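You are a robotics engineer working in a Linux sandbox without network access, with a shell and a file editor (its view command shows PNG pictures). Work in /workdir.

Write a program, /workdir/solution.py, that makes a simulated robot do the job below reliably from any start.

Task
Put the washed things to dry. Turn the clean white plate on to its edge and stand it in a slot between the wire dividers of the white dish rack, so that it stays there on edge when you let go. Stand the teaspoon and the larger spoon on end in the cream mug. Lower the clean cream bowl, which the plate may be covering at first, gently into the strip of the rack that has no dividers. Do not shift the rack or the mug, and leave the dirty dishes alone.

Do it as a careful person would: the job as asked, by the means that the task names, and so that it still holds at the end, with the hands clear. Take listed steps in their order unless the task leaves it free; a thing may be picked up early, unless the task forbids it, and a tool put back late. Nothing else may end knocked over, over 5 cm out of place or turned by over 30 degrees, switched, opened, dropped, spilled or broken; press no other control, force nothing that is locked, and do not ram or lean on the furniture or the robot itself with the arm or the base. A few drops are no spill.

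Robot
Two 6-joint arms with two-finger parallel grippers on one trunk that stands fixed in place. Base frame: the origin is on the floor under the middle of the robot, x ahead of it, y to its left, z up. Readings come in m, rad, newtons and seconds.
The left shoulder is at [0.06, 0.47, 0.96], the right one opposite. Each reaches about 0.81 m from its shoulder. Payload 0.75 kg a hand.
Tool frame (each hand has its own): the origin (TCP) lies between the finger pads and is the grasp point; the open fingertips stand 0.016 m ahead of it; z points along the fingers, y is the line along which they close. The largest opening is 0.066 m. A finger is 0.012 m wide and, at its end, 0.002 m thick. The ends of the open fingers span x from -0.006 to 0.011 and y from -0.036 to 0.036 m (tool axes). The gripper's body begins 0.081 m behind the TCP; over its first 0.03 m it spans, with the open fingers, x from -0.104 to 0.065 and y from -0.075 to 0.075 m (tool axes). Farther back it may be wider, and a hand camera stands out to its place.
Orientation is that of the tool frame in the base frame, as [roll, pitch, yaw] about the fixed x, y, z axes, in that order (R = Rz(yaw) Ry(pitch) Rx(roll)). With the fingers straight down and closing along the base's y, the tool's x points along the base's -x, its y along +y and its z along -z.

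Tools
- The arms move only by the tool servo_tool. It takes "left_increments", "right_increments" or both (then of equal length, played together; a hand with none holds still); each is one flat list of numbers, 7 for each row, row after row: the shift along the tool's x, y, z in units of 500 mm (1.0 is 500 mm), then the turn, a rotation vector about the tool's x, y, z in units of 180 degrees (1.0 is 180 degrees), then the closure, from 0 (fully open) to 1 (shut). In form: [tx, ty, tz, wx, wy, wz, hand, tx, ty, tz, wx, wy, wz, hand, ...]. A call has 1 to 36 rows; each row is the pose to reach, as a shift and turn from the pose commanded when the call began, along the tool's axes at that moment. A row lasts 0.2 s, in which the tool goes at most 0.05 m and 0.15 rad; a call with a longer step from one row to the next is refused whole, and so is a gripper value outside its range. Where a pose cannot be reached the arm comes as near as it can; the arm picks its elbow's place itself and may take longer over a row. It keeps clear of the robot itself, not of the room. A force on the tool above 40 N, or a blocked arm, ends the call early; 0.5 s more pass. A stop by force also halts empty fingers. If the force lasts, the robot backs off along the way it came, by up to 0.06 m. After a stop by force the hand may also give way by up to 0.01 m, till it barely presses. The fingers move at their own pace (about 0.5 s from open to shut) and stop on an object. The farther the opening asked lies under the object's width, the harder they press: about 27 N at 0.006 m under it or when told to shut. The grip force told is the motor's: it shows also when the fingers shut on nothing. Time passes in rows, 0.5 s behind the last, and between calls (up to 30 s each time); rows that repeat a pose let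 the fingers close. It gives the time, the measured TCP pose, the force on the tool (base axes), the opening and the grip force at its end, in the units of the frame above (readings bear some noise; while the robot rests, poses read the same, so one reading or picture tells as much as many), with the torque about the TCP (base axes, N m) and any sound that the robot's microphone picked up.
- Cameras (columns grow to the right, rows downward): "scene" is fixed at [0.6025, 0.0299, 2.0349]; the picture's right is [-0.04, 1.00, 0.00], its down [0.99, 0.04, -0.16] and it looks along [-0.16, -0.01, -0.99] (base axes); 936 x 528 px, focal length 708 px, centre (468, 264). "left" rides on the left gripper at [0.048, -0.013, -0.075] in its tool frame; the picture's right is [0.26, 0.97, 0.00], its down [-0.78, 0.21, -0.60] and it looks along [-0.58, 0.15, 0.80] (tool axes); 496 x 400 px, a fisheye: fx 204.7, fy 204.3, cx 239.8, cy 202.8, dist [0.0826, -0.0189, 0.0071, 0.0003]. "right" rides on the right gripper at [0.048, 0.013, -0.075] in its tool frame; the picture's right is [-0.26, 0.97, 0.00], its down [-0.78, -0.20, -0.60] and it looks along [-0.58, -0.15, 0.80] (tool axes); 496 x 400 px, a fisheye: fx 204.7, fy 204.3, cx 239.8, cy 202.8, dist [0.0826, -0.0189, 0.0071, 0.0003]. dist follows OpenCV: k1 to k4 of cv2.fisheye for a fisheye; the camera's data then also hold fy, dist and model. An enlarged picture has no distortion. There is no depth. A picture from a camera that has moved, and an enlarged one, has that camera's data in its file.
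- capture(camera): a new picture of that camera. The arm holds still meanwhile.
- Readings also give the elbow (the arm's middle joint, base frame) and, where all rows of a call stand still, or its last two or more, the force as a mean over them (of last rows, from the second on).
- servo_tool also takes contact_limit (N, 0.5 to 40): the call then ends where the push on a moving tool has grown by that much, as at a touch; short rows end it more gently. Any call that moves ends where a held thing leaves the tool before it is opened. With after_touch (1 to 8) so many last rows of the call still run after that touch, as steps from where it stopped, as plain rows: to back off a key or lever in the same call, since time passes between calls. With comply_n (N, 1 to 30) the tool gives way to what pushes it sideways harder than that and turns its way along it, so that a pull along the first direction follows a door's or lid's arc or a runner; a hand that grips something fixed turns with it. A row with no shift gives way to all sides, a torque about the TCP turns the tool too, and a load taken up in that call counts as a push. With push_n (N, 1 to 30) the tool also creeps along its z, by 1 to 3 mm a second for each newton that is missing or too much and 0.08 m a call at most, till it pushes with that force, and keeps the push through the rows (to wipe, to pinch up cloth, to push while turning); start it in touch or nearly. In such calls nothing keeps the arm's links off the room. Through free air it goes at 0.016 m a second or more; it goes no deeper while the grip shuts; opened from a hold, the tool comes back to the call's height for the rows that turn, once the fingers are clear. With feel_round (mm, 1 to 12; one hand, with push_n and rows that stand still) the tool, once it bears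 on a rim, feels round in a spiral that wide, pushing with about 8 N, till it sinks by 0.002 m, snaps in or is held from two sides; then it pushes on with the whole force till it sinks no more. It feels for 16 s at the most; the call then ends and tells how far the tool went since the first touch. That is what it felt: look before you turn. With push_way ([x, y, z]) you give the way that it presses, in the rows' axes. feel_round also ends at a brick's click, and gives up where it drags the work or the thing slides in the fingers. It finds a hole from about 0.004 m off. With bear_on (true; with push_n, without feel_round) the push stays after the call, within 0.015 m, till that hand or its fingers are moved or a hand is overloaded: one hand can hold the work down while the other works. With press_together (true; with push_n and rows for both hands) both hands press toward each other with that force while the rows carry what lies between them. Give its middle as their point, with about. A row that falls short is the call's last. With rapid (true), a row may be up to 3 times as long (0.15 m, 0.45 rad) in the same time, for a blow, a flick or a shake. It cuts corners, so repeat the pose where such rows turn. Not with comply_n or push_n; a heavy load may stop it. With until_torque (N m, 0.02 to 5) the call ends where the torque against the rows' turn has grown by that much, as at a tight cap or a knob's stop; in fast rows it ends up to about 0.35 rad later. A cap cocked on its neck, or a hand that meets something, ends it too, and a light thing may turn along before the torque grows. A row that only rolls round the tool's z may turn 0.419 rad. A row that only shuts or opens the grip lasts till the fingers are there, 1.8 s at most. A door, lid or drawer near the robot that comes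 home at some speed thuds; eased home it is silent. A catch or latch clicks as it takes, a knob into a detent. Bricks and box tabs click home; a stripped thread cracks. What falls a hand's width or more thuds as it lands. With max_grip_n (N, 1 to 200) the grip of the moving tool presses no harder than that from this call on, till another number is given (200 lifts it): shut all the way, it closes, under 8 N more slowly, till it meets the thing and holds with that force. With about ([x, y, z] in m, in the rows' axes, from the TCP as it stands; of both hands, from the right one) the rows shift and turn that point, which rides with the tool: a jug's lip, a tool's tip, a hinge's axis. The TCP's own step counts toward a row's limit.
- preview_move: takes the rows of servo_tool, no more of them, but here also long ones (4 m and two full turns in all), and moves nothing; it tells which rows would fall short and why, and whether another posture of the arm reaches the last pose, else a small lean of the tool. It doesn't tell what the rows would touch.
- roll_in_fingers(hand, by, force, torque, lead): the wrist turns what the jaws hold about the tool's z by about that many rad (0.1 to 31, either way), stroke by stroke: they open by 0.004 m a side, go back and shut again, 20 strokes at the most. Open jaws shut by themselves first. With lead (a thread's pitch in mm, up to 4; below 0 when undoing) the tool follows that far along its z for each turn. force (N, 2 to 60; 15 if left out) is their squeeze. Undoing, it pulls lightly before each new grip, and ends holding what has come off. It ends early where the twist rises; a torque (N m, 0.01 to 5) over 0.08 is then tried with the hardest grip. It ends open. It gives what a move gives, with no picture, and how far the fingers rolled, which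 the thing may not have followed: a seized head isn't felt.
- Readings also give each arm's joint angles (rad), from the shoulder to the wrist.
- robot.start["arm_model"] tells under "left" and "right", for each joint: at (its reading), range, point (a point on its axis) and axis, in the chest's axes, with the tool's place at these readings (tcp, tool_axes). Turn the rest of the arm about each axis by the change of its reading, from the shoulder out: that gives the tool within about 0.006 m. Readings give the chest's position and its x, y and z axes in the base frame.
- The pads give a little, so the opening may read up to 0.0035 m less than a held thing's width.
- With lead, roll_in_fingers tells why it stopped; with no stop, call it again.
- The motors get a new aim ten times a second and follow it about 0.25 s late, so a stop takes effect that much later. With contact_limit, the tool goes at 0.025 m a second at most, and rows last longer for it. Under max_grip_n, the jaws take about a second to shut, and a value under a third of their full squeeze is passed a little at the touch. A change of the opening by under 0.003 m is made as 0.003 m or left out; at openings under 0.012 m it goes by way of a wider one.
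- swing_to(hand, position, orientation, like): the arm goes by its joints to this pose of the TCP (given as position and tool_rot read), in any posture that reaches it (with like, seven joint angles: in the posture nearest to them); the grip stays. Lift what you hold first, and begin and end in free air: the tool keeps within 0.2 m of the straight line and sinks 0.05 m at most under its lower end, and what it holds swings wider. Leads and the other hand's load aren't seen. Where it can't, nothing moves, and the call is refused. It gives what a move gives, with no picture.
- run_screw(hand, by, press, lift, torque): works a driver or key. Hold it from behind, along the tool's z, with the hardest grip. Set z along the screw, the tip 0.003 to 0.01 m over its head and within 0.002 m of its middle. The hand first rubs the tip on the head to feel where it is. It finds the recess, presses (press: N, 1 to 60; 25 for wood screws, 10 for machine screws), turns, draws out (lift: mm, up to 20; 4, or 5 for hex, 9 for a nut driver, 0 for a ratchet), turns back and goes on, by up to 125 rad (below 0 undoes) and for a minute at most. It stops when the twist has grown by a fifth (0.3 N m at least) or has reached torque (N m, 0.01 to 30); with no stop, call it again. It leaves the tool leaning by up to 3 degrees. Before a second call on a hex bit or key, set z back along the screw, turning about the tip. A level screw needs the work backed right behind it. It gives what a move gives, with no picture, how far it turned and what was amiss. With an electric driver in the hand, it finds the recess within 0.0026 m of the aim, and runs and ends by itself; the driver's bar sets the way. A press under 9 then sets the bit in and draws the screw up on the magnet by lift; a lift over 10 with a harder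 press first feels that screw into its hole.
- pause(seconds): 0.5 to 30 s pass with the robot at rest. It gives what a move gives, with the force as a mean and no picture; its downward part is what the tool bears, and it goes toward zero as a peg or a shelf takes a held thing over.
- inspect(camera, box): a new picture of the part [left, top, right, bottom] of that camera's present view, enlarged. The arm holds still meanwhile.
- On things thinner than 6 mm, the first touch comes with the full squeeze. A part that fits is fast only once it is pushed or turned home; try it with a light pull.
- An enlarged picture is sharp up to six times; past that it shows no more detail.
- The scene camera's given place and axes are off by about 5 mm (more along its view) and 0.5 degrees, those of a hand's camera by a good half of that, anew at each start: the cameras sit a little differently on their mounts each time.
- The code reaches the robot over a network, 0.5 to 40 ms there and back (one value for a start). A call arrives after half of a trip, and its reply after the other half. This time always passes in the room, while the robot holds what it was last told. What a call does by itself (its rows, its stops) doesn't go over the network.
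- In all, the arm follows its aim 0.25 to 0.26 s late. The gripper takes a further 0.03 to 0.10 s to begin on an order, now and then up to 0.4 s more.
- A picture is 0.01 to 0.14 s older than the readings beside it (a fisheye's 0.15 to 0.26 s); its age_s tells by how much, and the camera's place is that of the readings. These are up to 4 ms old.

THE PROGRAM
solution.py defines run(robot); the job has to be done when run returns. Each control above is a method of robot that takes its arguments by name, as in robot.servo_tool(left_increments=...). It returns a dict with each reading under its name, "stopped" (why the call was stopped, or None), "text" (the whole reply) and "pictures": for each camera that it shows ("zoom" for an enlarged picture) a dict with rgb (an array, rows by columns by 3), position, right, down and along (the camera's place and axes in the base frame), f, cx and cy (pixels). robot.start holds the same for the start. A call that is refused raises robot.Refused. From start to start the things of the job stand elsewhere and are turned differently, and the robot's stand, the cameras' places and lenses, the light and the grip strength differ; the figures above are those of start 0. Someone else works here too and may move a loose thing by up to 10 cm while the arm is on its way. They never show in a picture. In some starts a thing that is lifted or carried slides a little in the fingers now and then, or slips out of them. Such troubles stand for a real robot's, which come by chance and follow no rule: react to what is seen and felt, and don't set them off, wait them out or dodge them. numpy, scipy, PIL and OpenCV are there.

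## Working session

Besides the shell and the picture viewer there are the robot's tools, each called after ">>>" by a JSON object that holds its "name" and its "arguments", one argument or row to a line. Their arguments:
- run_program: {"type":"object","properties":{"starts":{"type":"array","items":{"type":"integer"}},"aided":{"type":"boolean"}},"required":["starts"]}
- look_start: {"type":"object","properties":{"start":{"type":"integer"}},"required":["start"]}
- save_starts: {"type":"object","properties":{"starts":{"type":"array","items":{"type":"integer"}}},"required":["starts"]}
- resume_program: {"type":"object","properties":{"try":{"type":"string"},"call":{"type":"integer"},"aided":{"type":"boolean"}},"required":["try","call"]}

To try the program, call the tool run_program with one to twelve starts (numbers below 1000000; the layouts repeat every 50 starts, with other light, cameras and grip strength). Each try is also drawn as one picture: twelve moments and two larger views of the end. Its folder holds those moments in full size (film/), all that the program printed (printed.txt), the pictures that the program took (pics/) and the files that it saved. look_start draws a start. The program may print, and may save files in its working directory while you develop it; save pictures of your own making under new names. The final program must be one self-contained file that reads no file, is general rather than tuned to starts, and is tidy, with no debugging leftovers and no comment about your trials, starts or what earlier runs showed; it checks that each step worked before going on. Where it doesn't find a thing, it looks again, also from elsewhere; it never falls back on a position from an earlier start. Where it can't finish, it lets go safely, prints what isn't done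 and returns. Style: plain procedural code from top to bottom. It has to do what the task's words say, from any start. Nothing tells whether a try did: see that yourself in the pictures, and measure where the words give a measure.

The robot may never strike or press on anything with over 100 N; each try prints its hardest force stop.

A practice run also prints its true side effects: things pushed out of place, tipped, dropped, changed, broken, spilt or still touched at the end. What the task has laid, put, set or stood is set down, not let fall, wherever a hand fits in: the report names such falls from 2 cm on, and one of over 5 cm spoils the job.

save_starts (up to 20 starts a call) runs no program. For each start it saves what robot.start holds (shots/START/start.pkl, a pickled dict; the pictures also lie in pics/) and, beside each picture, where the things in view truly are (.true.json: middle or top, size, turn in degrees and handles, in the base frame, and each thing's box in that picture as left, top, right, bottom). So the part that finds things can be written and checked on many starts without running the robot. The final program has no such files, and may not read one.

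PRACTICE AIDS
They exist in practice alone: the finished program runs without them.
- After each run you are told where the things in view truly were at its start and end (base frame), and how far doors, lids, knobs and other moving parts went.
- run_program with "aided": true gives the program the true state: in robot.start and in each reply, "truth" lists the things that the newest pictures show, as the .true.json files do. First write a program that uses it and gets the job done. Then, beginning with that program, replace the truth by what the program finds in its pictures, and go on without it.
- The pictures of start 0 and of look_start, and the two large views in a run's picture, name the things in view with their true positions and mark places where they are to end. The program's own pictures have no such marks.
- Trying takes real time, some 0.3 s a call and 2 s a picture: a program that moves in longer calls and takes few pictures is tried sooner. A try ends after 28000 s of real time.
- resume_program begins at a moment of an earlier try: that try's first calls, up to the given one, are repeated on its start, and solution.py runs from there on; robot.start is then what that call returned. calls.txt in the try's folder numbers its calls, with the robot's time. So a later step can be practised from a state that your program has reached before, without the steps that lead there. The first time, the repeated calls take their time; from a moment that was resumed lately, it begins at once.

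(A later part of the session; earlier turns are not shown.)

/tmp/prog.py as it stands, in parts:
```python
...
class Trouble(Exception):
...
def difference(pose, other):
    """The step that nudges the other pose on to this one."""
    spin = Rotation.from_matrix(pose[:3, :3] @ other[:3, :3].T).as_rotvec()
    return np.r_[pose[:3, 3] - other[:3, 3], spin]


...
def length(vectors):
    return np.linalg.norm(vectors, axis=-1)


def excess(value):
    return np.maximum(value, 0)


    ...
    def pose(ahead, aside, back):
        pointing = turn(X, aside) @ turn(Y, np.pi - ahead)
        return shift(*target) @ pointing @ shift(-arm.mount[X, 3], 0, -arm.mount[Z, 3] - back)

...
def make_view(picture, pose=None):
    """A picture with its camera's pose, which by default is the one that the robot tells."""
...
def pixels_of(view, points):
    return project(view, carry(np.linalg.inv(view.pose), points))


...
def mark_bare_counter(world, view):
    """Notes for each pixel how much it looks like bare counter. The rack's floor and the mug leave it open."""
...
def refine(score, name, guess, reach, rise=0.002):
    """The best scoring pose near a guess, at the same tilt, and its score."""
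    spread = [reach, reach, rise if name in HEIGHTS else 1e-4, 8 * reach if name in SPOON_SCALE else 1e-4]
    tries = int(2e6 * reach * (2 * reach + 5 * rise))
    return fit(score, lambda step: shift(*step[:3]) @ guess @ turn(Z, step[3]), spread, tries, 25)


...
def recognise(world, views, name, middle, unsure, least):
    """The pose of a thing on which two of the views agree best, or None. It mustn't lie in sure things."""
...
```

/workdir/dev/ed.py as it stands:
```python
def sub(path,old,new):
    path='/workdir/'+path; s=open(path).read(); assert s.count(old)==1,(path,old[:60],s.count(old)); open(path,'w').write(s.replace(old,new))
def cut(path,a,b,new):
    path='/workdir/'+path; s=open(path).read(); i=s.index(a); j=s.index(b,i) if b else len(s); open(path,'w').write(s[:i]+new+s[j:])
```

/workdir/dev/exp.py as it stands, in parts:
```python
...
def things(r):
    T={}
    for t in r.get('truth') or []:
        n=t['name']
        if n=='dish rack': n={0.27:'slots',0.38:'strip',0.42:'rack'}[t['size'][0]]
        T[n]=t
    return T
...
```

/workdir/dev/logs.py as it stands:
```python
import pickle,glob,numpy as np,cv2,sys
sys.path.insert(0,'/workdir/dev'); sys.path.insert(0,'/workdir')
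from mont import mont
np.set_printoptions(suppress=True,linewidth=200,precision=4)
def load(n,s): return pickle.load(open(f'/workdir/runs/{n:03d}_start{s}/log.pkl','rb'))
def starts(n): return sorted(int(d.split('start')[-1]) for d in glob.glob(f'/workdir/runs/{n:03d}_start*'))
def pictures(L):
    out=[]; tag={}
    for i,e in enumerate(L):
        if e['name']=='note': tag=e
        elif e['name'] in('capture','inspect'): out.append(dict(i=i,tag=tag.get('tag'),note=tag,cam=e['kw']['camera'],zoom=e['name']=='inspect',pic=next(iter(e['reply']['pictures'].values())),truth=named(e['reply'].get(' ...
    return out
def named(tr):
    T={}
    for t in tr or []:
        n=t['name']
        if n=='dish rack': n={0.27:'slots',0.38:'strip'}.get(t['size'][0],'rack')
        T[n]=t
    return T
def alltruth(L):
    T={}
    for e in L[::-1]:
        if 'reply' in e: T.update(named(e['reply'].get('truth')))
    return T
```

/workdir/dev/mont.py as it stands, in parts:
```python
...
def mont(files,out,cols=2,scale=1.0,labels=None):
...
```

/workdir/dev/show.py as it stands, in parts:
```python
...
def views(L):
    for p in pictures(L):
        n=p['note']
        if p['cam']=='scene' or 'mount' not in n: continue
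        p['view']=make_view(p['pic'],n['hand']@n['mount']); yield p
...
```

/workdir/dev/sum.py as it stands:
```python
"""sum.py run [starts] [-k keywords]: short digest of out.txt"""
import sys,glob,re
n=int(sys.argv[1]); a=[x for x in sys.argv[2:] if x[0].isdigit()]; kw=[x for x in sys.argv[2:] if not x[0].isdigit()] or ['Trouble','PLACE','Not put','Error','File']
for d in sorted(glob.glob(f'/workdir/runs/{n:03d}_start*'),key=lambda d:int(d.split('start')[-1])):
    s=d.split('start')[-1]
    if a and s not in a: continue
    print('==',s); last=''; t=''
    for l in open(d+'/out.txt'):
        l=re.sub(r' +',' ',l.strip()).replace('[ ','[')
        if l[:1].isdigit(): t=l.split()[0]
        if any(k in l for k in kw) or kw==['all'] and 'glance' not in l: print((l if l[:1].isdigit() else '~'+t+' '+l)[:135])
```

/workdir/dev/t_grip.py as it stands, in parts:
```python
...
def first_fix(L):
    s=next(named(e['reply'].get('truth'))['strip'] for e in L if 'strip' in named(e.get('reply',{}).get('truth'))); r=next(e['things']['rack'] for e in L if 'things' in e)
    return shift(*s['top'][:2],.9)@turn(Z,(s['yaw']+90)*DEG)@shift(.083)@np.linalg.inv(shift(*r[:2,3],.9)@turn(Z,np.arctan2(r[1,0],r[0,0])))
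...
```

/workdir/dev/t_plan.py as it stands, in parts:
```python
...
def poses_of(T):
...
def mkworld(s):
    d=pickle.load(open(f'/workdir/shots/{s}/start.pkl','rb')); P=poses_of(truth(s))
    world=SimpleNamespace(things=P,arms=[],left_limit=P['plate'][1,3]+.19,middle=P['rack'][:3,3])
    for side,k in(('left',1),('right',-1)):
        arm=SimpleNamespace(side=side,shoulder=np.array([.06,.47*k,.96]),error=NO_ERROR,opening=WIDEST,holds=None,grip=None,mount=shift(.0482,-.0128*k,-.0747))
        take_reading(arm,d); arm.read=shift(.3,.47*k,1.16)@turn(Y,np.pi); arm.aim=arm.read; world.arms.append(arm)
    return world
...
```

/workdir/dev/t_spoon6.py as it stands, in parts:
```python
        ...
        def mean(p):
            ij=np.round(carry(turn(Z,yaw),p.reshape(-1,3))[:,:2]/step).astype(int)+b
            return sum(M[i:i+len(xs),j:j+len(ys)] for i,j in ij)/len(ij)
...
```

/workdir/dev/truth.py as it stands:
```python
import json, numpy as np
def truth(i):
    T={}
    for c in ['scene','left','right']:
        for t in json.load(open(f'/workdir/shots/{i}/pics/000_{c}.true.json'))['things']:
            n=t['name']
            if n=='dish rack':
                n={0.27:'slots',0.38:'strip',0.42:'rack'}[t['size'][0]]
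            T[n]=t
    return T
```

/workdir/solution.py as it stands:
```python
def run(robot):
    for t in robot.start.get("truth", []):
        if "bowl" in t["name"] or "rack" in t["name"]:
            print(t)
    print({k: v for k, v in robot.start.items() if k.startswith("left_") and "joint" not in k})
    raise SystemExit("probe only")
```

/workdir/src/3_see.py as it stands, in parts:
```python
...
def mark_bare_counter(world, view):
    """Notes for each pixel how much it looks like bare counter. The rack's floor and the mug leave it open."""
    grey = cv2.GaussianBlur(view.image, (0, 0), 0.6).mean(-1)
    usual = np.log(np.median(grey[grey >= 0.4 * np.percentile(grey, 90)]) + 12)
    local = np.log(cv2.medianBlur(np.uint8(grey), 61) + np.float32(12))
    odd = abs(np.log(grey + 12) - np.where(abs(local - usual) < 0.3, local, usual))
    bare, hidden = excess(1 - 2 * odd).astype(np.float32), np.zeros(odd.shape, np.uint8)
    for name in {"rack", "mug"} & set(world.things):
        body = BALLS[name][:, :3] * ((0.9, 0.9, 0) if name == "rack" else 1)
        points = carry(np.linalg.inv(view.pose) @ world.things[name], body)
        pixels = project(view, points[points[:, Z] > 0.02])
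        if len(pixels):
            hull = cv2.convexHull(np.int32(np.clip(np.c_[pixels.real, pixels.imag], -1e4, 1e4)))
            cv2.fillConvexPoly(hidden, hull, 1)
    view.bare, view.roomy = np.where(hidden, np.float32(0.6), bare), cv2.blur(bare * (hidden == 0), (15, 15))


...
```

```bash
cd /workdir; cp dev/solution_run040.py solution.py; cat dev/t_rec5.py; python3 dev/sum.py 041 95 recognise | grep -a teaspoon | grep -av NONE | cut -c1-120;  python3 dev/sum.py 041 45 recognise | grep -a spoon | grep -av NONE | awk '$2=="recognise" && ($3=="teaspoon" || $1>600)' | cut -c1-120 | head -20
```

```text
"""t_rec5.py "[runs]" : replays recognise for the spoons on the logged surveys; prints true and best false value"""
import sys; sys.path.insert(0,'/workdir/dev')
from t_plan import *
from t_grip import first_fix
from show import views
def groups(r,s):
    L=load(r,s); fix=first_fix(L); G=[]; last=-99; out=[]
    for p in views(L):
        if p['cam']=='right' and p['zoom'] and p['tag'].startswith('find'):
            if p['i']-last>9 or len(G[-1])==7: G.append([])
            G[-1].append(p); last=p['i']
    seen=set()
    for g in G:
        T={}
        for e in L[:g[-1]['i']+1]: T.update(named(e.get('reply',{}).get('truth')))
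        P={k:np.linalg.inv(fix)@v for k,v in poses_of(T).items()}; key=str([(np.round(T[n]["centre"],2),round(T[n]["yaw"]/10)) for n in SPOON_SCALE if n in T])
        if key in seen or 'mug' not in P: continue
        seen.add(key); nx=next((e['things'] for e in L[g[-1]['i']+1:] if 'things' in e),{})
        th=dict(g[-1]['note']['things']); th['mug']=nx.get('mug',P['mug'])
        out.append((g,th,{n:P[n] for n in SPOON_SCALE if n in T and T[n]['centre'][2]<.92}))
    return out
def one(a):
    r,s=a; out=[]
    for g,th,T in groups(r,s):
        w=mkworld(30); w.things=th; w.middle=np.r_[th['rack'][:2,3],.9]; w.left_limit=.6; w.not_seen_at={n:[] for n in SEEN}; V=[p['view'] for p in g]
        unsure={'spoon','teaspoon','plate'}; line='%d:%d#%d n%d'%(r,s,g[0]['i'],len(V))
        for n in('spoon','teaspoon'):
            if n not in T: continue
            mid=w.middle+[0,-.4,0]; keep=S.SEEN[n]; S.SEEN[n]=.15
            def val(P): return np.sort([refine(partial(S.spoon_likeness,v,n),n,P,.008)[1] for v in V])[-2:].mean()
            w.not_seen_at[n]=[]; P=S.recognise(w,V,n,mid,unsure,.15); ok=P is not None and length(difference(P,T[n])[:2])<.025 and abs(difference(P,T[n])[5])<.3
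            tv=val(P) if ok else val(refine(partial(S.spoon_likeness,V[0],n),n,T[n],.012)[0])
            w.things[n]=P if ok else T[n]; unsure.remove(n)
            F=S.recognise(w,V,n,mid,unsure,.15); S.SEEN[n]=keep
            line+=' %s %s%.2f/%.2f'%(n[:3],'' if ok else 'MISS',tv,val(F) if F is not None else 0)
            if F is not None and val(F)>.3: line+=str((F[:2,3]-w.middle[:2]).round(2))
        out.append(line)
    return out
if __name__=='__main__':
    from multiprocessing import Pool
    R=sum(Pool(2).map(one,[(r,s) for r in eval(sys.argv[1]) for s in starts(r)],1),[])
    for a,b in zip(R[::2],R[1::2]+['']): print(a.ljust(62),b)
159 recognise teaspoon 3 best 0.65 other 0.45 [0.361 -0.398 0.9 ] tilt 0 err [1 -6 0]
332 recognise teaspoon 7 best 0.44 other 0.44 [0.622 -0.436 0.9 ] tilt 0 err [153 -210 -61]
405 recognise teaspoon 7 best 0.49 other 0.44 [0.617 -0.412 0.9 ] tilt 0 err [148 -185 -61]
482 recognise teaspoon 7 best 0.40 other 0.45 [0.538 -0.51 0.9 ] tilt 0 err [70 -284 -61]
664 recognise teaspoon 3 best 0.41 other 0.44 [0.297 -0.288 0.9 ] tilt 0 err [-175 -62 -61]
712 recognise teaspoon 3 best 0.39 other 0.45 [0.294 -0.287 0.9 ] tilt 0 err [-178 -61 -61]
782 recognise teaspoon 7 best 0.34 other 0.46 [0.378 -0.206 0.9 ] tilt 0 err [-94 20 -61]
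829 recognise teaspoon 7 best 0.41 other 0.41 [0.537 -0.514 0.9 ] tilt 0 err [67 -287 -61]
883 recognise teaspoon 5 best 0.40 other 0.44 [0.614 -0.414 0.9 ] tilt 0 err [143 -187 -61]
974 recognise teaspoon 7 best 0.49 other 0.45 [0.607 -0.413 0.9 ] tilt 0 err [136 -186 -61]
1049 recognise teaspoon 5 best 0.56 other 0.45 [0.612 -0.414 0.9 ] tilt 0 err [140 -187 -61]
1060 recognise teaspoon 7 best 0.56 other 0.45 [0.612 -0.414 0.9 ] tilt 0 err [140 -187 -61]
1135 recognise teaspoon 5 best 0.52 other 0.44 [0.603 -0.411 0.9 ] tilt 0 err [132 -184 -61]
1146 recognise teaspoon 7 best 0.52 other 0.44 [0.604 -0.411 0.9 ] tilt 0 err [132 -184 -61]
1221 recognise teaspoon 5 best 0.55 other 0.45 [0.61 -0.415 0.9 ] tilt 0 err [138 -188 -61]
1232 recognise teaspoon 7 best 0.55 other 0.45 [0.609 -0.415 0.9 ] tilt 0 err [138 -188 -61]
1313 recognise teaspoon 7 best 0.49 other 0.46 [0.609 -0.414 0.9 ] tilt 0 err [138 -187 -61]
1387 recognise teaspoon 5 best 0.54 other 0.45 [0.607 -0.413 0.9 ] tilt 0 err [136 -186 -61]
1398 recognise teaspoon 7 best 0.54 other 0.45 [0.607 -0.413 0.9 ] tilt 0 err [136 -186 -61]
1474 recognise teaspoon 5 best 0.56 other 0.44 [0.61 -0.416 0.9 ] tilt 0 err [139 -189 -61]
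1485 recognise teaspoon 7 best 0.56 other 0.44 [0.61 -0.416 0.9 ] tilt 0 err [139 -189 -61]
1561 recognise teaspoon 5 best 0.50 other 0.45 [0.606 -0.415 0.9 ] tilt 0 err [135 -189 -61]
1572 recognise teaspoon 7 best 0.50 other 0.45 [0.606 -0.415 0.9 ] tilt 0 err [135 -189 -61]
160 recognise teaspoon 3 best 0.60 other 0.45 [0.371 -0.414 0.9 ] tilt 0 err [3 -5 0]
189 recognise teaspoon 3 best 0.50 other 0.45 [0.361 -0.461 0.9 ] tilt 0 err [5 3 0]
351 recognise teaspoon 5 best 0.46 other 0.43 [0.332 -0.292 0.9 ] tilt 0 err [-145 -51 -63]
604 recognise spoon 3 best 0.51 other 0.29 [0.321 -0.315 0.9 ] tilt 0 err [8 0 0]
615 recognise spoon 5 best 0.51 other 0.29 [0.321 -0.315 0.9 ] tilt 0 err [8 0 0]
626 recognise spoon 7 best 0.51 other 0.35 [0.321 -0.315 0.9 ] tilt 0 err [8 0 0]
679 recognise spoon 3 best 0.53 other 0.30 [0.317 -0.296 0.9 ] tilt 0 err [6 3 0]
```

```bash
cd /workdir; cat > dev/mk_surveys.py <<'E'
"""collects the logged right-hand surveys into /tmp/surveys/"""
import sys,os; sys.path.insert(0,'/workdir/dev')
from t_rec5 import *
os.makedirs('/tmp/surveys',exist_ok=True); n=0
for r in eval(sys.argv[1]):
  for s in starts(r):
    try: L=load(r,s); fix=first_fix(L)
    except Exception: continue
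    G=[]; last=-99
    for p in views(L):
        if p['cam']=='right' and p['zoom'] and p['tag'].startswith('find'):
            if p['i']-last>9 or len(G[-1])==7: G.append([])
            G[-1].append(p); last=p['i']
    seen={}
    for g in G:
        T={}
        for e in L[:g[-1]['i']+1]: T.update(named(e.get('reply',{}).get('truth')))
        P={k:np.linalg.inv(fix)@v for k,v in poses_of(T).items()}; key=str([(np.round(T[n]["centre"],2),round(T[n]["yaw"]/10)) for n in SPOON_SCALE if n in T])+str(len(g))
        seen[key]=seen.get(key,0)+1
        if seen[key]>(3 if len(g)==7 else 1) or 'mug' not in P or g[-1]['note']['holds']: continue
        nx=next((e['things'] for e in L[g[-1]['i']+1:] if 'things' in e),{})
        th=dict(g[-1]['note']['things']); th['mug']=nx.get('mug',P['mug'])
        pickle.dump(dict(V=[(p['view'].picture,p['view'].pose) for p in g],th=th,T={n:P[n] for n in SPOON_SCALE if n in T and .89<T[n]['centre'][2]<.92}),open('/tmp/surveys/%d_%d_%d.pkl'%(r,s,g[0]['i']),'wb')); n+=1
print(n)
E
OMP_NUM_THREADS=1 python3 dev/mk_surveys.py "[32,33,34,36,37,38,39,41]"; ls /tmp/surveys | grep ^41 | tr '\n' ' '; du -sh /tmp/surveys; python3 - <<'E'
import sys,glob; sys.path.insert(0,'/workdir/dev')
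from t_hand import *
f=sorted(glob.glob('/tmp/surveys/41_95_*'),key=lambda f:int(f.split('_')[-1][:-4]))[1]; d=pickle.load(open(f,'rb')); print(f,len(d['V']))
w=SimpleNamespace(things=d['th']); ims=[]
for k in (1,4,5):
    v=make_view(*d['V'][k]); mark_bare_counter(w,v); im=v.picture['rgb'][:,:,::-1].copy()
    for p in ([.622,-.436],[.538,-.51]):
        u=pixels_of(v,np.array([[*p,.905]]))[0]; cv2.circle(im,(int(u.real),int(u.imag)),30,(0,0,255),2)
    sm=np.log(cv2.GaussianBlur(v.image,(0,0),2)+12); tint=sm[...,0]-sm[...,2]; t0=np.median(tint)
    ims+=[cv2.resize(x,(400,int(400*x.shape[0]/x.shape[1])),interpolation=cv2.INTER_AREA) for x in (im,np.uint8(np.dstack([v.bare]*3)*255),np.uint8(np.clip(128+np.dstack([tint-t0]*3)*320,0,255)))]
mont(ims,'/workdir/view/a.png',3,1)
E
```

```text
119
41_45_147.pkl 41_45_176.pkl 41_45_327.pkl 41_45_386.pkl 41_45_427.pkl 41_45_468.pkl 41_45_666.pkl 41_45_720.pkl 41_45_761.pkl 41_45_802.pkl 41_49_166.pkl 41_95_146.pkl 41_95_297.pkl 41_95_370.pkl 41_95_447.pkl 41_95_651.pkl 41_95_747.pkl 41_95_794.pkl 41_95_859.pkl 41_95_939.pkl 321M	/tmp/surveys
/tmp/surveys/41_95_297.pkl 7
```

View /workdir/view/a.png

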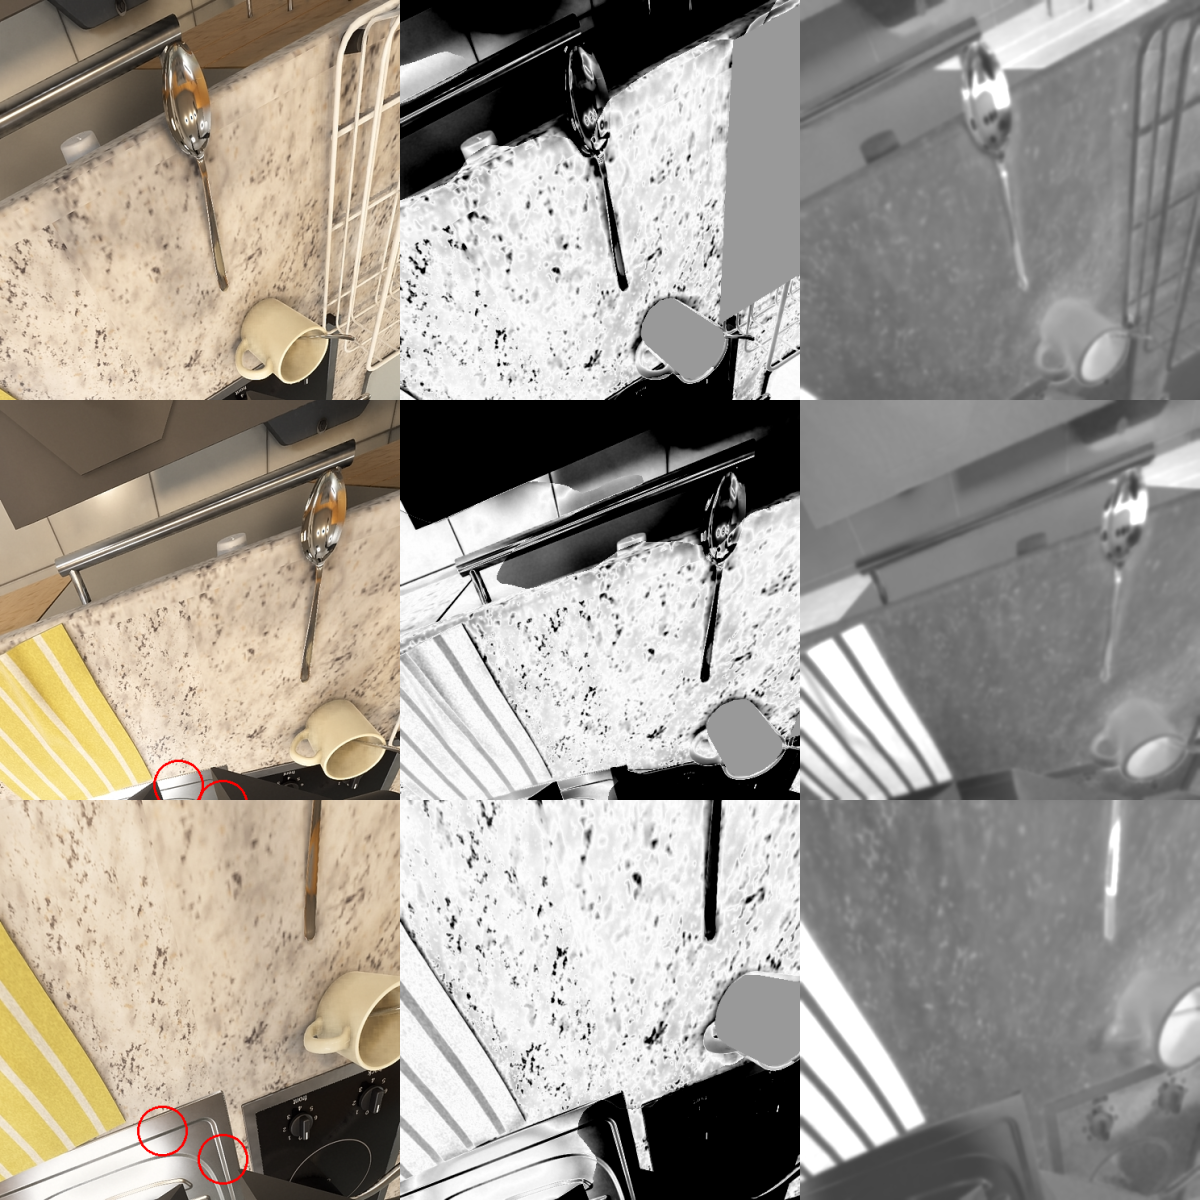

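```bash
cd /workdir; cat > dev/t_rec6.py <<'E'
"""t_rec6.py out.pkl [pattern]: true and best false value of each cached survey with the current src"""
import sys,glob; sys.path.insert(0,'/workdir/dev')
from t_plan import *
def one(f):
    d=pickle.load(open(f,'rb')); w=mkworld(30); th=w.things=d['th']; T=d['T']; w.middle=np.r_[th['rack'][:2,3],.9]; w.left_limit=.6; w.not_seen_at={n:[] for n in SEEN}
    V=[make_view(*v) for v in d['V']]; unsure={'spoon','teaspoon','plate'}; out={}; mid=w.middle+[0,-.4,0]
    for n in SPOON_SCALE: th.pop(n,None)
    for n in('spoon','teaspoon'):
        def val(P): return np.sort([refine(partial(S.spoon_likeness,v,n),n,P,.008)[1] for v in V])[-2:].mean()
        P=S.recognise(w,V,n,mid,unsure,.15); ok=n in T and P is not None and length(difference(P,T[n])[:2])<.025 and abs(difference(P,T[n])[5])<.3
        tv=None if n not in T else val(P) if ok else val(refine(partial(S.spoon_likeness,V[0],n),n,T[n],.012)[0])
        F=P
        if n in T:
            w.things[n]=P if ok else T[n]; unsure.remove(n)
            if ok:
                keep=S.doubt; S.doubt=lambda w,name,pose:1.*(length(pose[:2,3]-P[:2,3])<.04); F=S.recognise(w,V,n,mid,unsure,.15); S.doubt=keep
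        out[n]=(ok,tv,val(F) if F is not None else 0,None if F is None else (F[:2,3]-w.middle[:2]).round(2))
    return f.split('/')[-1][:-4],len(V),out
def report(R):
    for n in('spoon','teaspoon'):
        p=sorted((o[n][1],k,o[n][0]) for k,_,o in R if o[n][1] is not None); print(n,len(p),'true median %.2f'%p[len(p)//2][0],' '.join('%s=%.2f%s'%(k,v,'' if ok else '!') for v,k,ok in p[:9]),'| missed',[k for v,k,ok in p[9:] if not ok])
        p=sorted(((o[n][2],k,nv,o[n][3]) for k,nv,o in R),key=lambda x:-x[0]); print('   false median %.2f'%p[len(p)//2][0],' '.join('%s/%d=%.2f%s'%(k,nv,v,xy) for v,k,nv,xy in p[:9]))
if __name__=='__main__':
    from multiprocessing import Pool
    t=time.time(); R=Pool(2).map(one,sorted(glob.glob('/tmp/surveys/'+(sys.argv[2] if len(sys.argv)>2 else '*'))),1); pickle.dump(R,open(sys.argv[1],'wb')); report(R); print('%.0fs'%(time.time()-t))
E
OMP_NUM_THREADS=1 timeout 575 python3 dev/t_rec6.py /tmp/rec_base.pkl
```

```text
spoon 112 true median 0.49 41_95_651=0.27 37_106_88=0.35 36_106_466=0.37 39_134_393=0.38 36_106_425=0.39 36_106_384=0.40 37_106_20=0.40 38_118_152=0.41 36_106_333=0.42 | missed []
   false median 0.31 34_104_192/3=0.39[-0.05 -0.47] 41_95_794/7=0.39[ 0.2  -0.47] 41_95_747/7=0.39[ 0.21 -0.47] 41_95_939/7=0.39[ 0.14 -0.57] 36_106_425/7=0.37[-0.17 -0.37] 41_95_859/5=0.37[ 0.2  -0.47] 36_113_151/3=0.37[-0.02 -0.44] 36_117_272/3=0.36[ 0.01 -0.45] 34_105_178/3=0.36[-0.03 -0.38]
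teaspoon 78 true median 0.53 36_109_347=0.24! 36_109_307=0.24! 36_109_267=0.25! 33_68_229=0.37 34_101_156=0.41 32_75_153=0.41 34_103_149=0.41 38_125_159=0.41 33_161_145=0.42 | missed []
   false median 0.31 34_68_150/3=0.44[ 0.07 -0.6 ] 41_45_386/7=0.41[-0.07 -0.35] 34_104_146/3=0.41[ 0.08 -0.6 ] 38_118_152/3=0.40[ 0.05 -0.6 ] 41_95_370/7=0.40[ 0.22 -0.47] 41_95_939/7=0.40[ 0.21 -0.47] 38_122_145/3=0.40[ 0.08 -0.61] 38_127_155/3=0.38[ 0.07 -0.6 ] 36_109_150/3=0.38[ 0.11 -0.25]
362s
```

```bash
cd /workdir; python3 - <<'E'
import sys; sys.path.insert(0,'dev')
from ed import *
sub('src/3_see.py','''    bare, hidden = excess(1 - 2 * odd).astype(np.float32), np.zeros(odd.shape, np.uint8)
''','''    tint = np.log(cv2.GaussianBlur(view.image, (0, 0), 1.5) + 12) @ np.float32([1, 0, -1])
    odd += 3 * excess(abs(tint - np.median(tint[odd <= np.percentile(odd, 30)])) - 0.06)
    bare, hidden = excess(1 - 2 * odd).astype(np.float32), np.zeros(odd.shape, np.uint8)
''')
E
OMP_NUM_THREADS=1 timeout 575 python3 dev/t_rec6.py /tmp/rec_t1.pkl
```

```text
spoon 112 true median 0.51 41_95_651=0.27! 37_106_88=0.38 39_134_393=0.38 36_106_425=0.39 36_106_466=0.40 36_106_384=0.41 36_106_333=0.42 37_106_20=0.42 36_117_145=0.46 | missed []
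   false median 0.31 34_104_192/3=0.40[-0.05 -0.47] 36_113_151/3=0.39[-0.02 -0.44] 36_117_272/3=0.38[ 0.02 -0.45] 34_105_178/3=0.37[-0.03 -0.38] 36_107_142/3=0.36[-0.02 -0.32] 36_114_150/3=0.36[-0.03 -0.35] 38_118_152/3=0.35[-0.01 -0.31] 34_102_154/3=0.35[-0.07 -0.43] 33_68_144/3=0.35[-0.   -0.31]
teaspoon 78 true median 0.54 36_109_347=0.24! 36_109_267=0.25! 36_109_307=0.26! 33_68_229=0.37 34_103_149=0.43 33_161_145=0.43 34_103_202=0.45 34_103_256=0.45 36_109_150=0.46 | missed []
   false median 0.26 36_109_150/3=0.36[ 0.11 -0.25] 32_59_399/3=0.35[ 0.21 -0.14] 33_68_510/3=0.35[-0.05 -0.33] 32_59_251/3=0.34[ 0.21 -0.14] 32_59_147/3=0.33[ 0.11 -0.25] 32_80_296/7=0.33[-0.18 -0.42] 37_106_20/7=0.33[-0.11 -0.21] 36_106_466/7=0.32[-0.17 -0.48] 39_139_144/3=0.32[-0.18 -0.42]
392s
```

```bash
cd /workdir; ls; ls src dev | head -120; wc -l src/*; diff <(cat solution.py) dev/solution_run040.py && echo same
```

```text
dev
pics
runs
shots
solution.py
src
src_old1
src_old2
src_old3
src_old4
src_old5
src_old6
src_old7
start0
view
dev:
__pycache__
aided.py
build.py
cal.py
callno.py
calls.py
diag.py
ed.py
err14.pkl
err22.pkl
err4.pkl
errexp.py
exp.py
gather.py
geo.py
grasps.py
hook.py
inmug.py
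insert.py
kin.py
lg.py
logs.py
map0.pkl
mk_checks.py
mk_surveys.py
mkset.py
mont.py
moved.py
outs.py
plate_end.py
poses6.pkl
rackfit.py
reg.py
rel.py
resume.txt
scenes.pkl
set1.pkl
shifts.py
show.py
showlog.py
slips.py
solution_run040.py
sum.py
t_bowl.py
t_bowl2.py
t_clear.py
t_err.py
t_err2.py
t_find.py
t_force.py
t_glance.py
t_grip.py
t_grip2.py
t_grip3.py
t_grip4.py
t_grip5.py
t_hand.py
t_held.py
t_inplace.py
t_mount.py
t_mug.py
t_picks.py
t_plan.py
t_plate.py
t_plate2.py
t_rack.py
t_rack2.py
t_rack3.py
t_rec5.py
t_rec6.py
t_route.py
t_side.py
t_sight.py
t_sight2.py
t_sight3.py
t_sight4.py
t_sight5.py
t_spoon.py
t_spoon2.py
t_spoon3.py
t_spoon4.py
t_spoon5.py
t_spoon6.py
t_stand.py
t_stand2.py
tips.py
top.py
torq.py
track.py
truth.py
v_grip.py
wind.py
x_resume.py
x_tilt.py

src:
0_shapes.py
1_base.py
2_plan.py
2b_moves.py
3_see.py
4_find.py
5_job.py
   90 src/0_shapes.py
  208 src/1_base.py
  153 src/2_plan.py
  152 src/2b_moves.py
  190 src/3_see.py
  307 src/4_find.py
  268 src/5_job.py
 1368 total
same
```

```bash
cd /workdir; cat src/4_find.py
```

```text
# ---------------------------------------------------------------------------------- finding

# The heights at which a thing's frame is looked for, and the score from which it counts as seen.
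HEIGHTS = {"plate": (COUNTER + 0.082, COUNTER + 0.02), "bowl": (COUNTER + 0.068,)}
SEEN = {"plate": 0.55, "bowl": 0.48, "mug": 0.45, "teaspoon": 0.34, "spoon": 0.37}
# How far a held thing may slide along and twist about the tool's axes, and then its own x.
SLIP = {"plate": (1e-4, 1e-4, 0.012, 0.2, 0.8, 0.04, 1e-4, 1e-4),
        "bowl": (0.01, 0.002, 0.012, 0.25, 0.5, 0.05, 1e-4, 1e-4),
        **dict.fromkeys(SPOON_SCALE, (0.005, 0.002, 0.008, 0.03, 1.5, 0.08, 0.035, 0.5))}
# Where a hand's camera looks at its side of the counter: ahead, outward and its two slants.
STATIONS = [(-0.1, 0.35, 0.25, 0), (-0.06, 0.35, 0.4, 0.45), (0.02, 0.35, 0.25, 0), (-0.06, 0.33, 0.4, -0.4),
            (-0.1, 0.5, 0.3, 0), (0.04, 0.48, 0.25, 0.2), (0.02, 0.28, 0.15, -0.2)]
STAR = np.vstack([np.eye(3), -np.eye(3)])


def calibrate_mount(arm, picture):
    """Where the hand's camera sits on the tool, from the outline of the open fingertips."""
    flip = [1, -arm.outward, 1]
    near = [(.012, .042, -.002), (.0086, .033, .016), (-.0018, .033, .016), (-.0024, .0325, -.009)]
    far = [(.012, -.0419, -.0045), (.0083, -.033, .016), (-.0019, -.033, .016), (-.0066, -.0337, -.002)]
    tips = np.vstack([strokes(pair, 0.002) for tip in (near, far) for pair in zip(tip, tip[1:])]) * flip
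    view = make_view(picture)
    view.image = 40 * np.log(view.image + 10)
    view.pose = np.linalg.inv(arm.read) @ view.pose
    view.pose[:3, 3] = np.array([0.0482, 0.0128, -0.0747]) * flip
    offset, _ = fit(partial(likeness, [view], [tips], 0.8), lambda step: shift(*step), [0.008, 0.008, 0.012], 6000)
    return np.linalg.inv(offset) @ view.pose


def enlarge(robot, camera, pose, points):
    """An enlarged view of what lies between these points, from a camera whose pose may be given."""
    whole = make_view(robot.start["pictures"][camera], pose)
    pixels = pixels_of(whole, points)
    size = np.array(whole.image.shape[1::-1])
    low = np.clip([pixels.real.min(), pixels.imag.min()], 0, size - 60)
    high = np.clip([pixels.real.max(), pixels.imag.max()], low + 60, size)
    reply = robot.inspect(camera=camera, box=[int(edge) for edge in (*low, *high)])
    return make_view(reply["pictures"]["zoom"], pose)


def snapshot(arm):
    return make_view(arm.robot.capture(camera=arm.side)["pictures"][arm.side], true_pose(arm) @ arm.mount)


def close_up(arm, centre, radius):
    """A view through the hand's camera, enlarged round a point."""
    return enlarge(arm.robot, arm.side, true_pose(arm) @ arm.mount, centre + radius * STAR)


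def scene_view(world, centre, radius):
    """A view through the scene camera, enlarged round a point."""
    return enlarge(world.robot, "scene", world.fixed_camera, centre + radius * STAR)


def settled(rack):
    """The rack's pose as seen from afar, set right by the fact that it stands on the counter.

    It stands level, or with a foot or two over the counter's edge and at most one foot in the air.
    """
    feet = np.sort(carry(rack, RACK_FEET)[:, Z])
    if feet[-1] - feet[0] < 0.013:
        return shift(*rack[:2, 3], COUNTER) @ turn(Z, np.arctan2(rack[Y, X], rack[X, X]))
    return shift(z=COUNTER - feet[-2]) @ rack


def fit_rack(view, guess, blur, reach):
    return fit(partial(likeness, [view], OUTLINES["rack"], blur), lambda step: nudge(guess, step.T),
               [reach] * 3 + [4 * reach] * 3, 4000, 100)


def rack_guesses(view, middle, reach):
    """Likely poses of the rack, standing level or tipped over the counter's front edge."""
    guesses = []
    for roll, pitch in ((0, 0), (2.5, -4), (-2.5, -4)):
        tipping = shift(*middle) @ turn(X, roll * DEG) @ turn(Y, pitch * DEG) @ shift(*-middle)
        askew = make_view(view.picture, np.linalg.inv(tipping) @ view.pose)
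        guesses += [tipping @ guess for guess in scan(askew, "rack", COUNTER, middle, reach)]
    return guesses + [guess @ turn(Z, np.pi) for guess in guesses[::4]]


def find_rack(world):
    """Looks for the rack with the scene camera, first between the arms and then all round."""
    for reach in (0.3, 0.45):
        corners = world.middle + [(x, y, z) for x in (-reach, reach) for y in (-0.1 - reach, 0.1 + reach)
                                  for z in (0, 0.13)]
        view = enlarge(world.robot, "scene", None, corners)
        guesses = rack_guesses(view, world.middle, reach) + [world.things.get("rack", shift(*world.middle))]
        pose, score = max((fit_rack(view, guess, 2, 0.03) for guess in guesses), key=lambda found: found[1])
        if score > 0.3:
            view = enlarge(world.robot, "scene", None, carry(pose, 1.1 * BALLS["rack"][:, :3]))
            pose = fit_rack(view, pose, 1.5, 0.012)[0]
            world.things["rack"] = settled(pose)
            offset = (world.things["rack"] - pose) @ [0, 0, 0.08, 1]
            world.fixed_camera = shift(*offset[:3]) @ view.pose
            return
        for arm in world.arms:
            stand_by(world, arm)
    raise Trouble("the rack is not to be seen")


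def stand_by(world, arm):
    """Takes a hand up and out of the way, to its own side."""
    look_over(world, arm, world.middle + [-0.04, 0.42 * arm.outward, 0], 0.4, (0.25, 0))


def glance(world, arm, reach=0.018, swing=0.045):
    """The hand camera's whole view. If that shows the rack, the arm's readings are corrected by it."""
    view, hand, rack = snapshot(arm), true_pose(arm), world.things["rack"]
    seen, score = fit(partial(likeness, [view], OUTLINES["rack"], 1.5),
                      lambda step: hand @ np.linalg.inv(nudge(hand, step.T)) @ rack,
                      [reach] * 3 + [swing] * 3, 12000, 100)
    view.shows_rack = score > (0.3 if arm.holds else 0.4)  # Shut fingers and their load hide much of it.
    if view.shows_rack:
        learn_error(arm, rack @ np.linalg.inv(seen) @ hand)
        view.pose = true_pose(arm) @ arm.mount
    return view


def orient(world, arm):
    """Finds the error of an arm's readings from a view of the whole rack."""
    for ahead, outward in ((-0.05, 0.08), (-0.08, 0.14), (-0.02, 0.11)):
        look_over(world, arm, world.things["rack"][:3, 3] + [ahead, outward * arm.outward, 0.03], 0.4, (0.25, 0))
        if glance(world, arm, 0.028, 0.12).shows_rack:
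            return stand_by(world, arm)
    raise Trouble(f"the {arm.side} camera does not show the rack")


def refine(score, name, guess, reach, rise=0.002):
    """The best scoring pose near a guess, at the same tilt, and its score."""
    spread = [reach, reach, rise if name in HEIGHTS else 1e-4, 8 * reach if name in SPOON_SCALE else 1e-4]
    tries = int(2e6 * reach * (2 * reach + 5 * rise))
    return fit(score, lambda step: shift(*step[:3]) @ guess @ turn(Z, step[3]), spread, tries, 25)


def tipped(pose, step):
    return shift(*step[:3]) @ pose @ turn(X, step[3]) @ turn(Y, step[4])


def locate_dish(views, name, guess):
    """The pose near a guess, at whatever tilt, on which several views agree best, and its score."""
    def score(poses):  # Seen on edge, a rim fits any straight line.
        return np.mean([agreement(view, OUTLINES[name][0], poses, 3) * np.minimum(4 * openness(view, poses), 1)
                        for view in views], 0)

    return fit(score, partial(tipped, guess), [0.03, 0.03, 0.025, 0.45, 0.45], 20000, 100)


def locate_spoon(views, name, mug):
    """The pose of a spoon that leans in the mug on which several views agree best, and its score."""
    handle = OUTLINES[name][0]
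    along = handle[:, 0, X] / SPOON_SCALE[name]
    parts = [handle[along < -0.06], handle[(along >= -0.06) & (along < -0.015)]]
    for view in views:
        overlook(view, OUTLINES["mug"][0], mug, 1.5)

    def leaning(step):
        spin, skew, lean, roll, rise = step
        on_rim = mug @ turn(Z, spin) @ shift(0.031, 0, 0.095) @ turn(Z, skew)
        return on_rim @ shift(-0.083 * np.tan(0.5 + lean), 0, rise - 0.081) @ on_end(name, 0.5 + lean, roll)

    def score(poses):  # Lines in the background fit some parts in some views, so the worse half counts.
        scores = [agreement(view, part, poses, 1.5) for view in views for part in parts]
        return np.sort(scores, 0)[:len(views)].mean(0)

    return fit(score, leaning, [4, 0.6, 0.25, 2.5, 0.008], 40000, 100)


def doubt(world, name, pose):
    """A thing is less likely to lie far from where it last was, or where it has been sought in vain."""
    def way_from(other):
        return length(pose[:2, 3] - other[:2, 3])

    misses = sum(way_from(other) < 0.02 for other in world.not_seen_at[name])
    return 0.05 * misses ** 0.7 + 0.06 * (way_from(world.things.get(name, pose)) > 0.15)


def is_over_rack(world, pose):
    across, along, _ = (np.linalg.inv(world.things["rack"]) @ pose)[:3, 3]
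    return abs(across) < 0.15 and abs(along) < 0.2


def recognise(world, views, name, middle, unsure, least):
    """The pose of a thing on which two of the views agree best, or None. It mustn't lie in sure things."""
    def is_free(pose):
        skip = "counter", "room", "rack", *unsure  # A thing may reach under the rack's edge or lean on it.
        return not is_over_rack(world, pose) and crowding(world, world.arms[0], pose, BALLS[name], -0.02, skip) == 0

    for view in views:
        mark_bare_counter(world, view)
    scores = [partial(spoon_likeness, view, name) if name in SPOON_SCALE else
              partial(likeness, [view], OUTLINES[name], 1.2) for view in views]
    guesses = [refine(score, name, guess, 0.008) for view, score in zip(views, scores)
               for height in HEIGHTS.get(name, [COUNTER]) for guess in scan(view, name, height, middle, 0.3)]
    guesses.sort(key=lambda guess: -guess[1])
    best = None
    for pose, value in guesses:
        if value > least and is_free(pose):
            fits = [refine(score, name, pose, 0.008) for score in scores]
            value = np.sort([value for _, value in fits])[-2:].mean() - doubt(world, name, pose)
            if value > least:
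                best, least, best_fits = pose, value, fits
    if best is None and name in HEIGHTS and name in world.things:  # It may have fallen and lie askew.
        askew = [locate_dish(views, name, pose) for pose, _ in guesses[:6]]
        return max((found for found in askew if found[1] > 0.35 and is_free(found[0])),
                   key=lambda found: found[1], default=[None])[0]
    if best is not None and name == "mug":
        spins = turn(Z, np.arange(0, 360, 3) * DEG)
        votes = sum(value * agreement(view, MUG_HANDLE, pose @ spins) for view, (pose, value) in zip(views, best_fits))
        return best @ spins[votes.argmax()]
    return best


def find(world, arm, name):
    """Looks for a thing, and for its neighbours, from ever more places."""
    names = ("plate", "bowl") if name in HEIGHTS else ("mug", "spoon", "teaspoon")
    names = [other for other in names if other == name or other not in (*world.placed, arm.holds)]
    views = world.survey = []
    for ahead, outward, *slant in STATIONS:
        target = world.middle + [ahead, outward * arm.outward, 0.01]
        look_over(world, arm, target, 0.4, (slant[0], -arm.outward * slant[1]))
        glance(world, arm)
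        views.append(close_up(arm, target + [0.04, 0, 0], 0.21))
        if len(views) in (3, 5, 7):
            unsure = {*names, *world.placed}
            for other in names:
                least = SEEN[other] - 0.08 * (other == name and len(views) == 7)  # At last, the best has to do.
                pose = recognise(world, views, other, world.middle + [0, 0.4 * arm.outward, 0], unsure, least)
                if pose is not None:
                    world.things[other] = pose
                    unsure.remove(other)
            if name not in unsure and "mug" not in unsure:
                world.known |= set(names) - unsure
                if name in HEIGHTS:
                    world.left_limit = world.things[name][Y, 3] + 0.19
                return
    raise Trouble(f"the {name if name in unsure else 'mug'} is not to be seen")


def sight(world, view, name, reach):
    """Tells if a view from nearby shows a thing within reach of where it was, and notes where exactly."""
    score = partial(agreement, view, np.vstack(OUTLINES[name]))  # From so near, a part may be out of view.
    guess = world.things[name]
    if name == "plate":  # It is seen at a flat angle, where a slight error in the camera's tilt tells.
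        pose, value = fit(score, partial(tipped, guess), [reach] * 3 + [0.03 + 2 * reach] * 2, 20000, 80)
    else:
        pose, value = refine(score, name, guess, reach, reach if name == "bowl" else 0.002)
    if value < (0.5 + 14 * reach) * SEEN[name]:  # A wider search finds better chance matches.
        world.not_seen_at[name].append(guess)
        return False
    world.things[name] = pose
    return True


def fit_grip(name, hand, grip, width, pairs, own, reach):
    """The hand's pose and the grip that best explain two outside cameras' views and the hand's own."""
    outline, pads = OUTLINES[name], hand @ shift(z=0.01)
    spread = np.r_[[reach] * 3, SLIP[name]]
    if name in SPOON_SCALE:
        spread[-1] = 0.5 if width > 0.003 else 2  # A handle that has rolled lies flat between the pads.
        pairs = [(change_in(old, new, hand), change_in(new, old, hand)) for old, new in pairs]
    else:
        pairs = [[difference_of(view, *pair) for view in pair] for pair in pairs]

    def poses_for(step):
        held = pads @ nudge(np.eye(4), step[3:9].T) @ shift(z=-0.01) @ grip
        held = held @ shift(step[9], 0, 0.007) @ turn(X, step[10]) @ shift(z=-0.007)
        return np.array([held, shift(*step[:3]) @ held])

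    def score(poses):
        if name in SPOON_SCALE:  # A camera whose view is blocked has no say.
            outside = sum(excess(cover(pair, name, poses[1])) for pair in pairs)
            return outside / 2 + 0.3 * agreement(own, outline[0], poses[0], 1.5)
        outside = sum(likeness(pair, outline, 3 if name == "plate" else 1.5, poses[1]) for pair in pairs)
        return (outside + likeness([own], outline, 1.5, poses[0])) / 3

    caution = 0.1 if name in SPOON_SCALE else 0.03
    wide = fit(score, poses_for, spread, 12000, 150, caution)
    spread[7] = 0.25  # A wider swing between the pads is rare, and has to explain the views clearly better.
    narrow = fit(score, poses_for, spread, 12000, 150, caution)
    (held, seen), value = wide if wide[1] > narrow[1] + 0.05 else narrow
    return seen @ np.linalg.inv(held) @ hand, np.linalg.inv(hand) @ held, value


def measure_grip(world, arm, helper, reach, least):
    """Finds how the held thing has slid or twisted between the pads, and where it truly hangs.

    Two cameras see it before and after a short move; the difference hides the background.
    """
    start = true_pose(arm)
    centre = (start @ arm.grip)[:3, 3] + [0, 0, 0.01]
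    before = close_up(helper, centre, 0.14), scene_view(world, centre, 0.14)
    across = np.cross(centre - true_pose(helper)[:3, 3], [0, 0, 1])
    aside = shift(*np.outer(across / length(across), [0.04, -0.04])[:2], 0.02) @ start
    cost = crowding(world, arm, aside, outer_balls(arm), 0.04) + posture_cost(world, arm, [aside])
    slide(arm, aside[cost.argmin()])
    after = close_up(helper, centre, 0.14), scene_view(world, centre, 0.14)
    hand = true_pose(arm)
    for view in before:
        view.pose = hand @ np.linalg.inv(start) @ view.pose
    own = snapshot(arm) if arm.holds == "plate" else close_up(arm, (hand @ arm.grip)[:3, 3], 0.1)
    hand, grip, score = fit_grip(arm.holds, hand, arm.first_grip, arm.width, list(zip(before, after)), own, reach)
    if score > least:
        arm.grip = grip
        learn_error(arm, hand)
    return score > least
```

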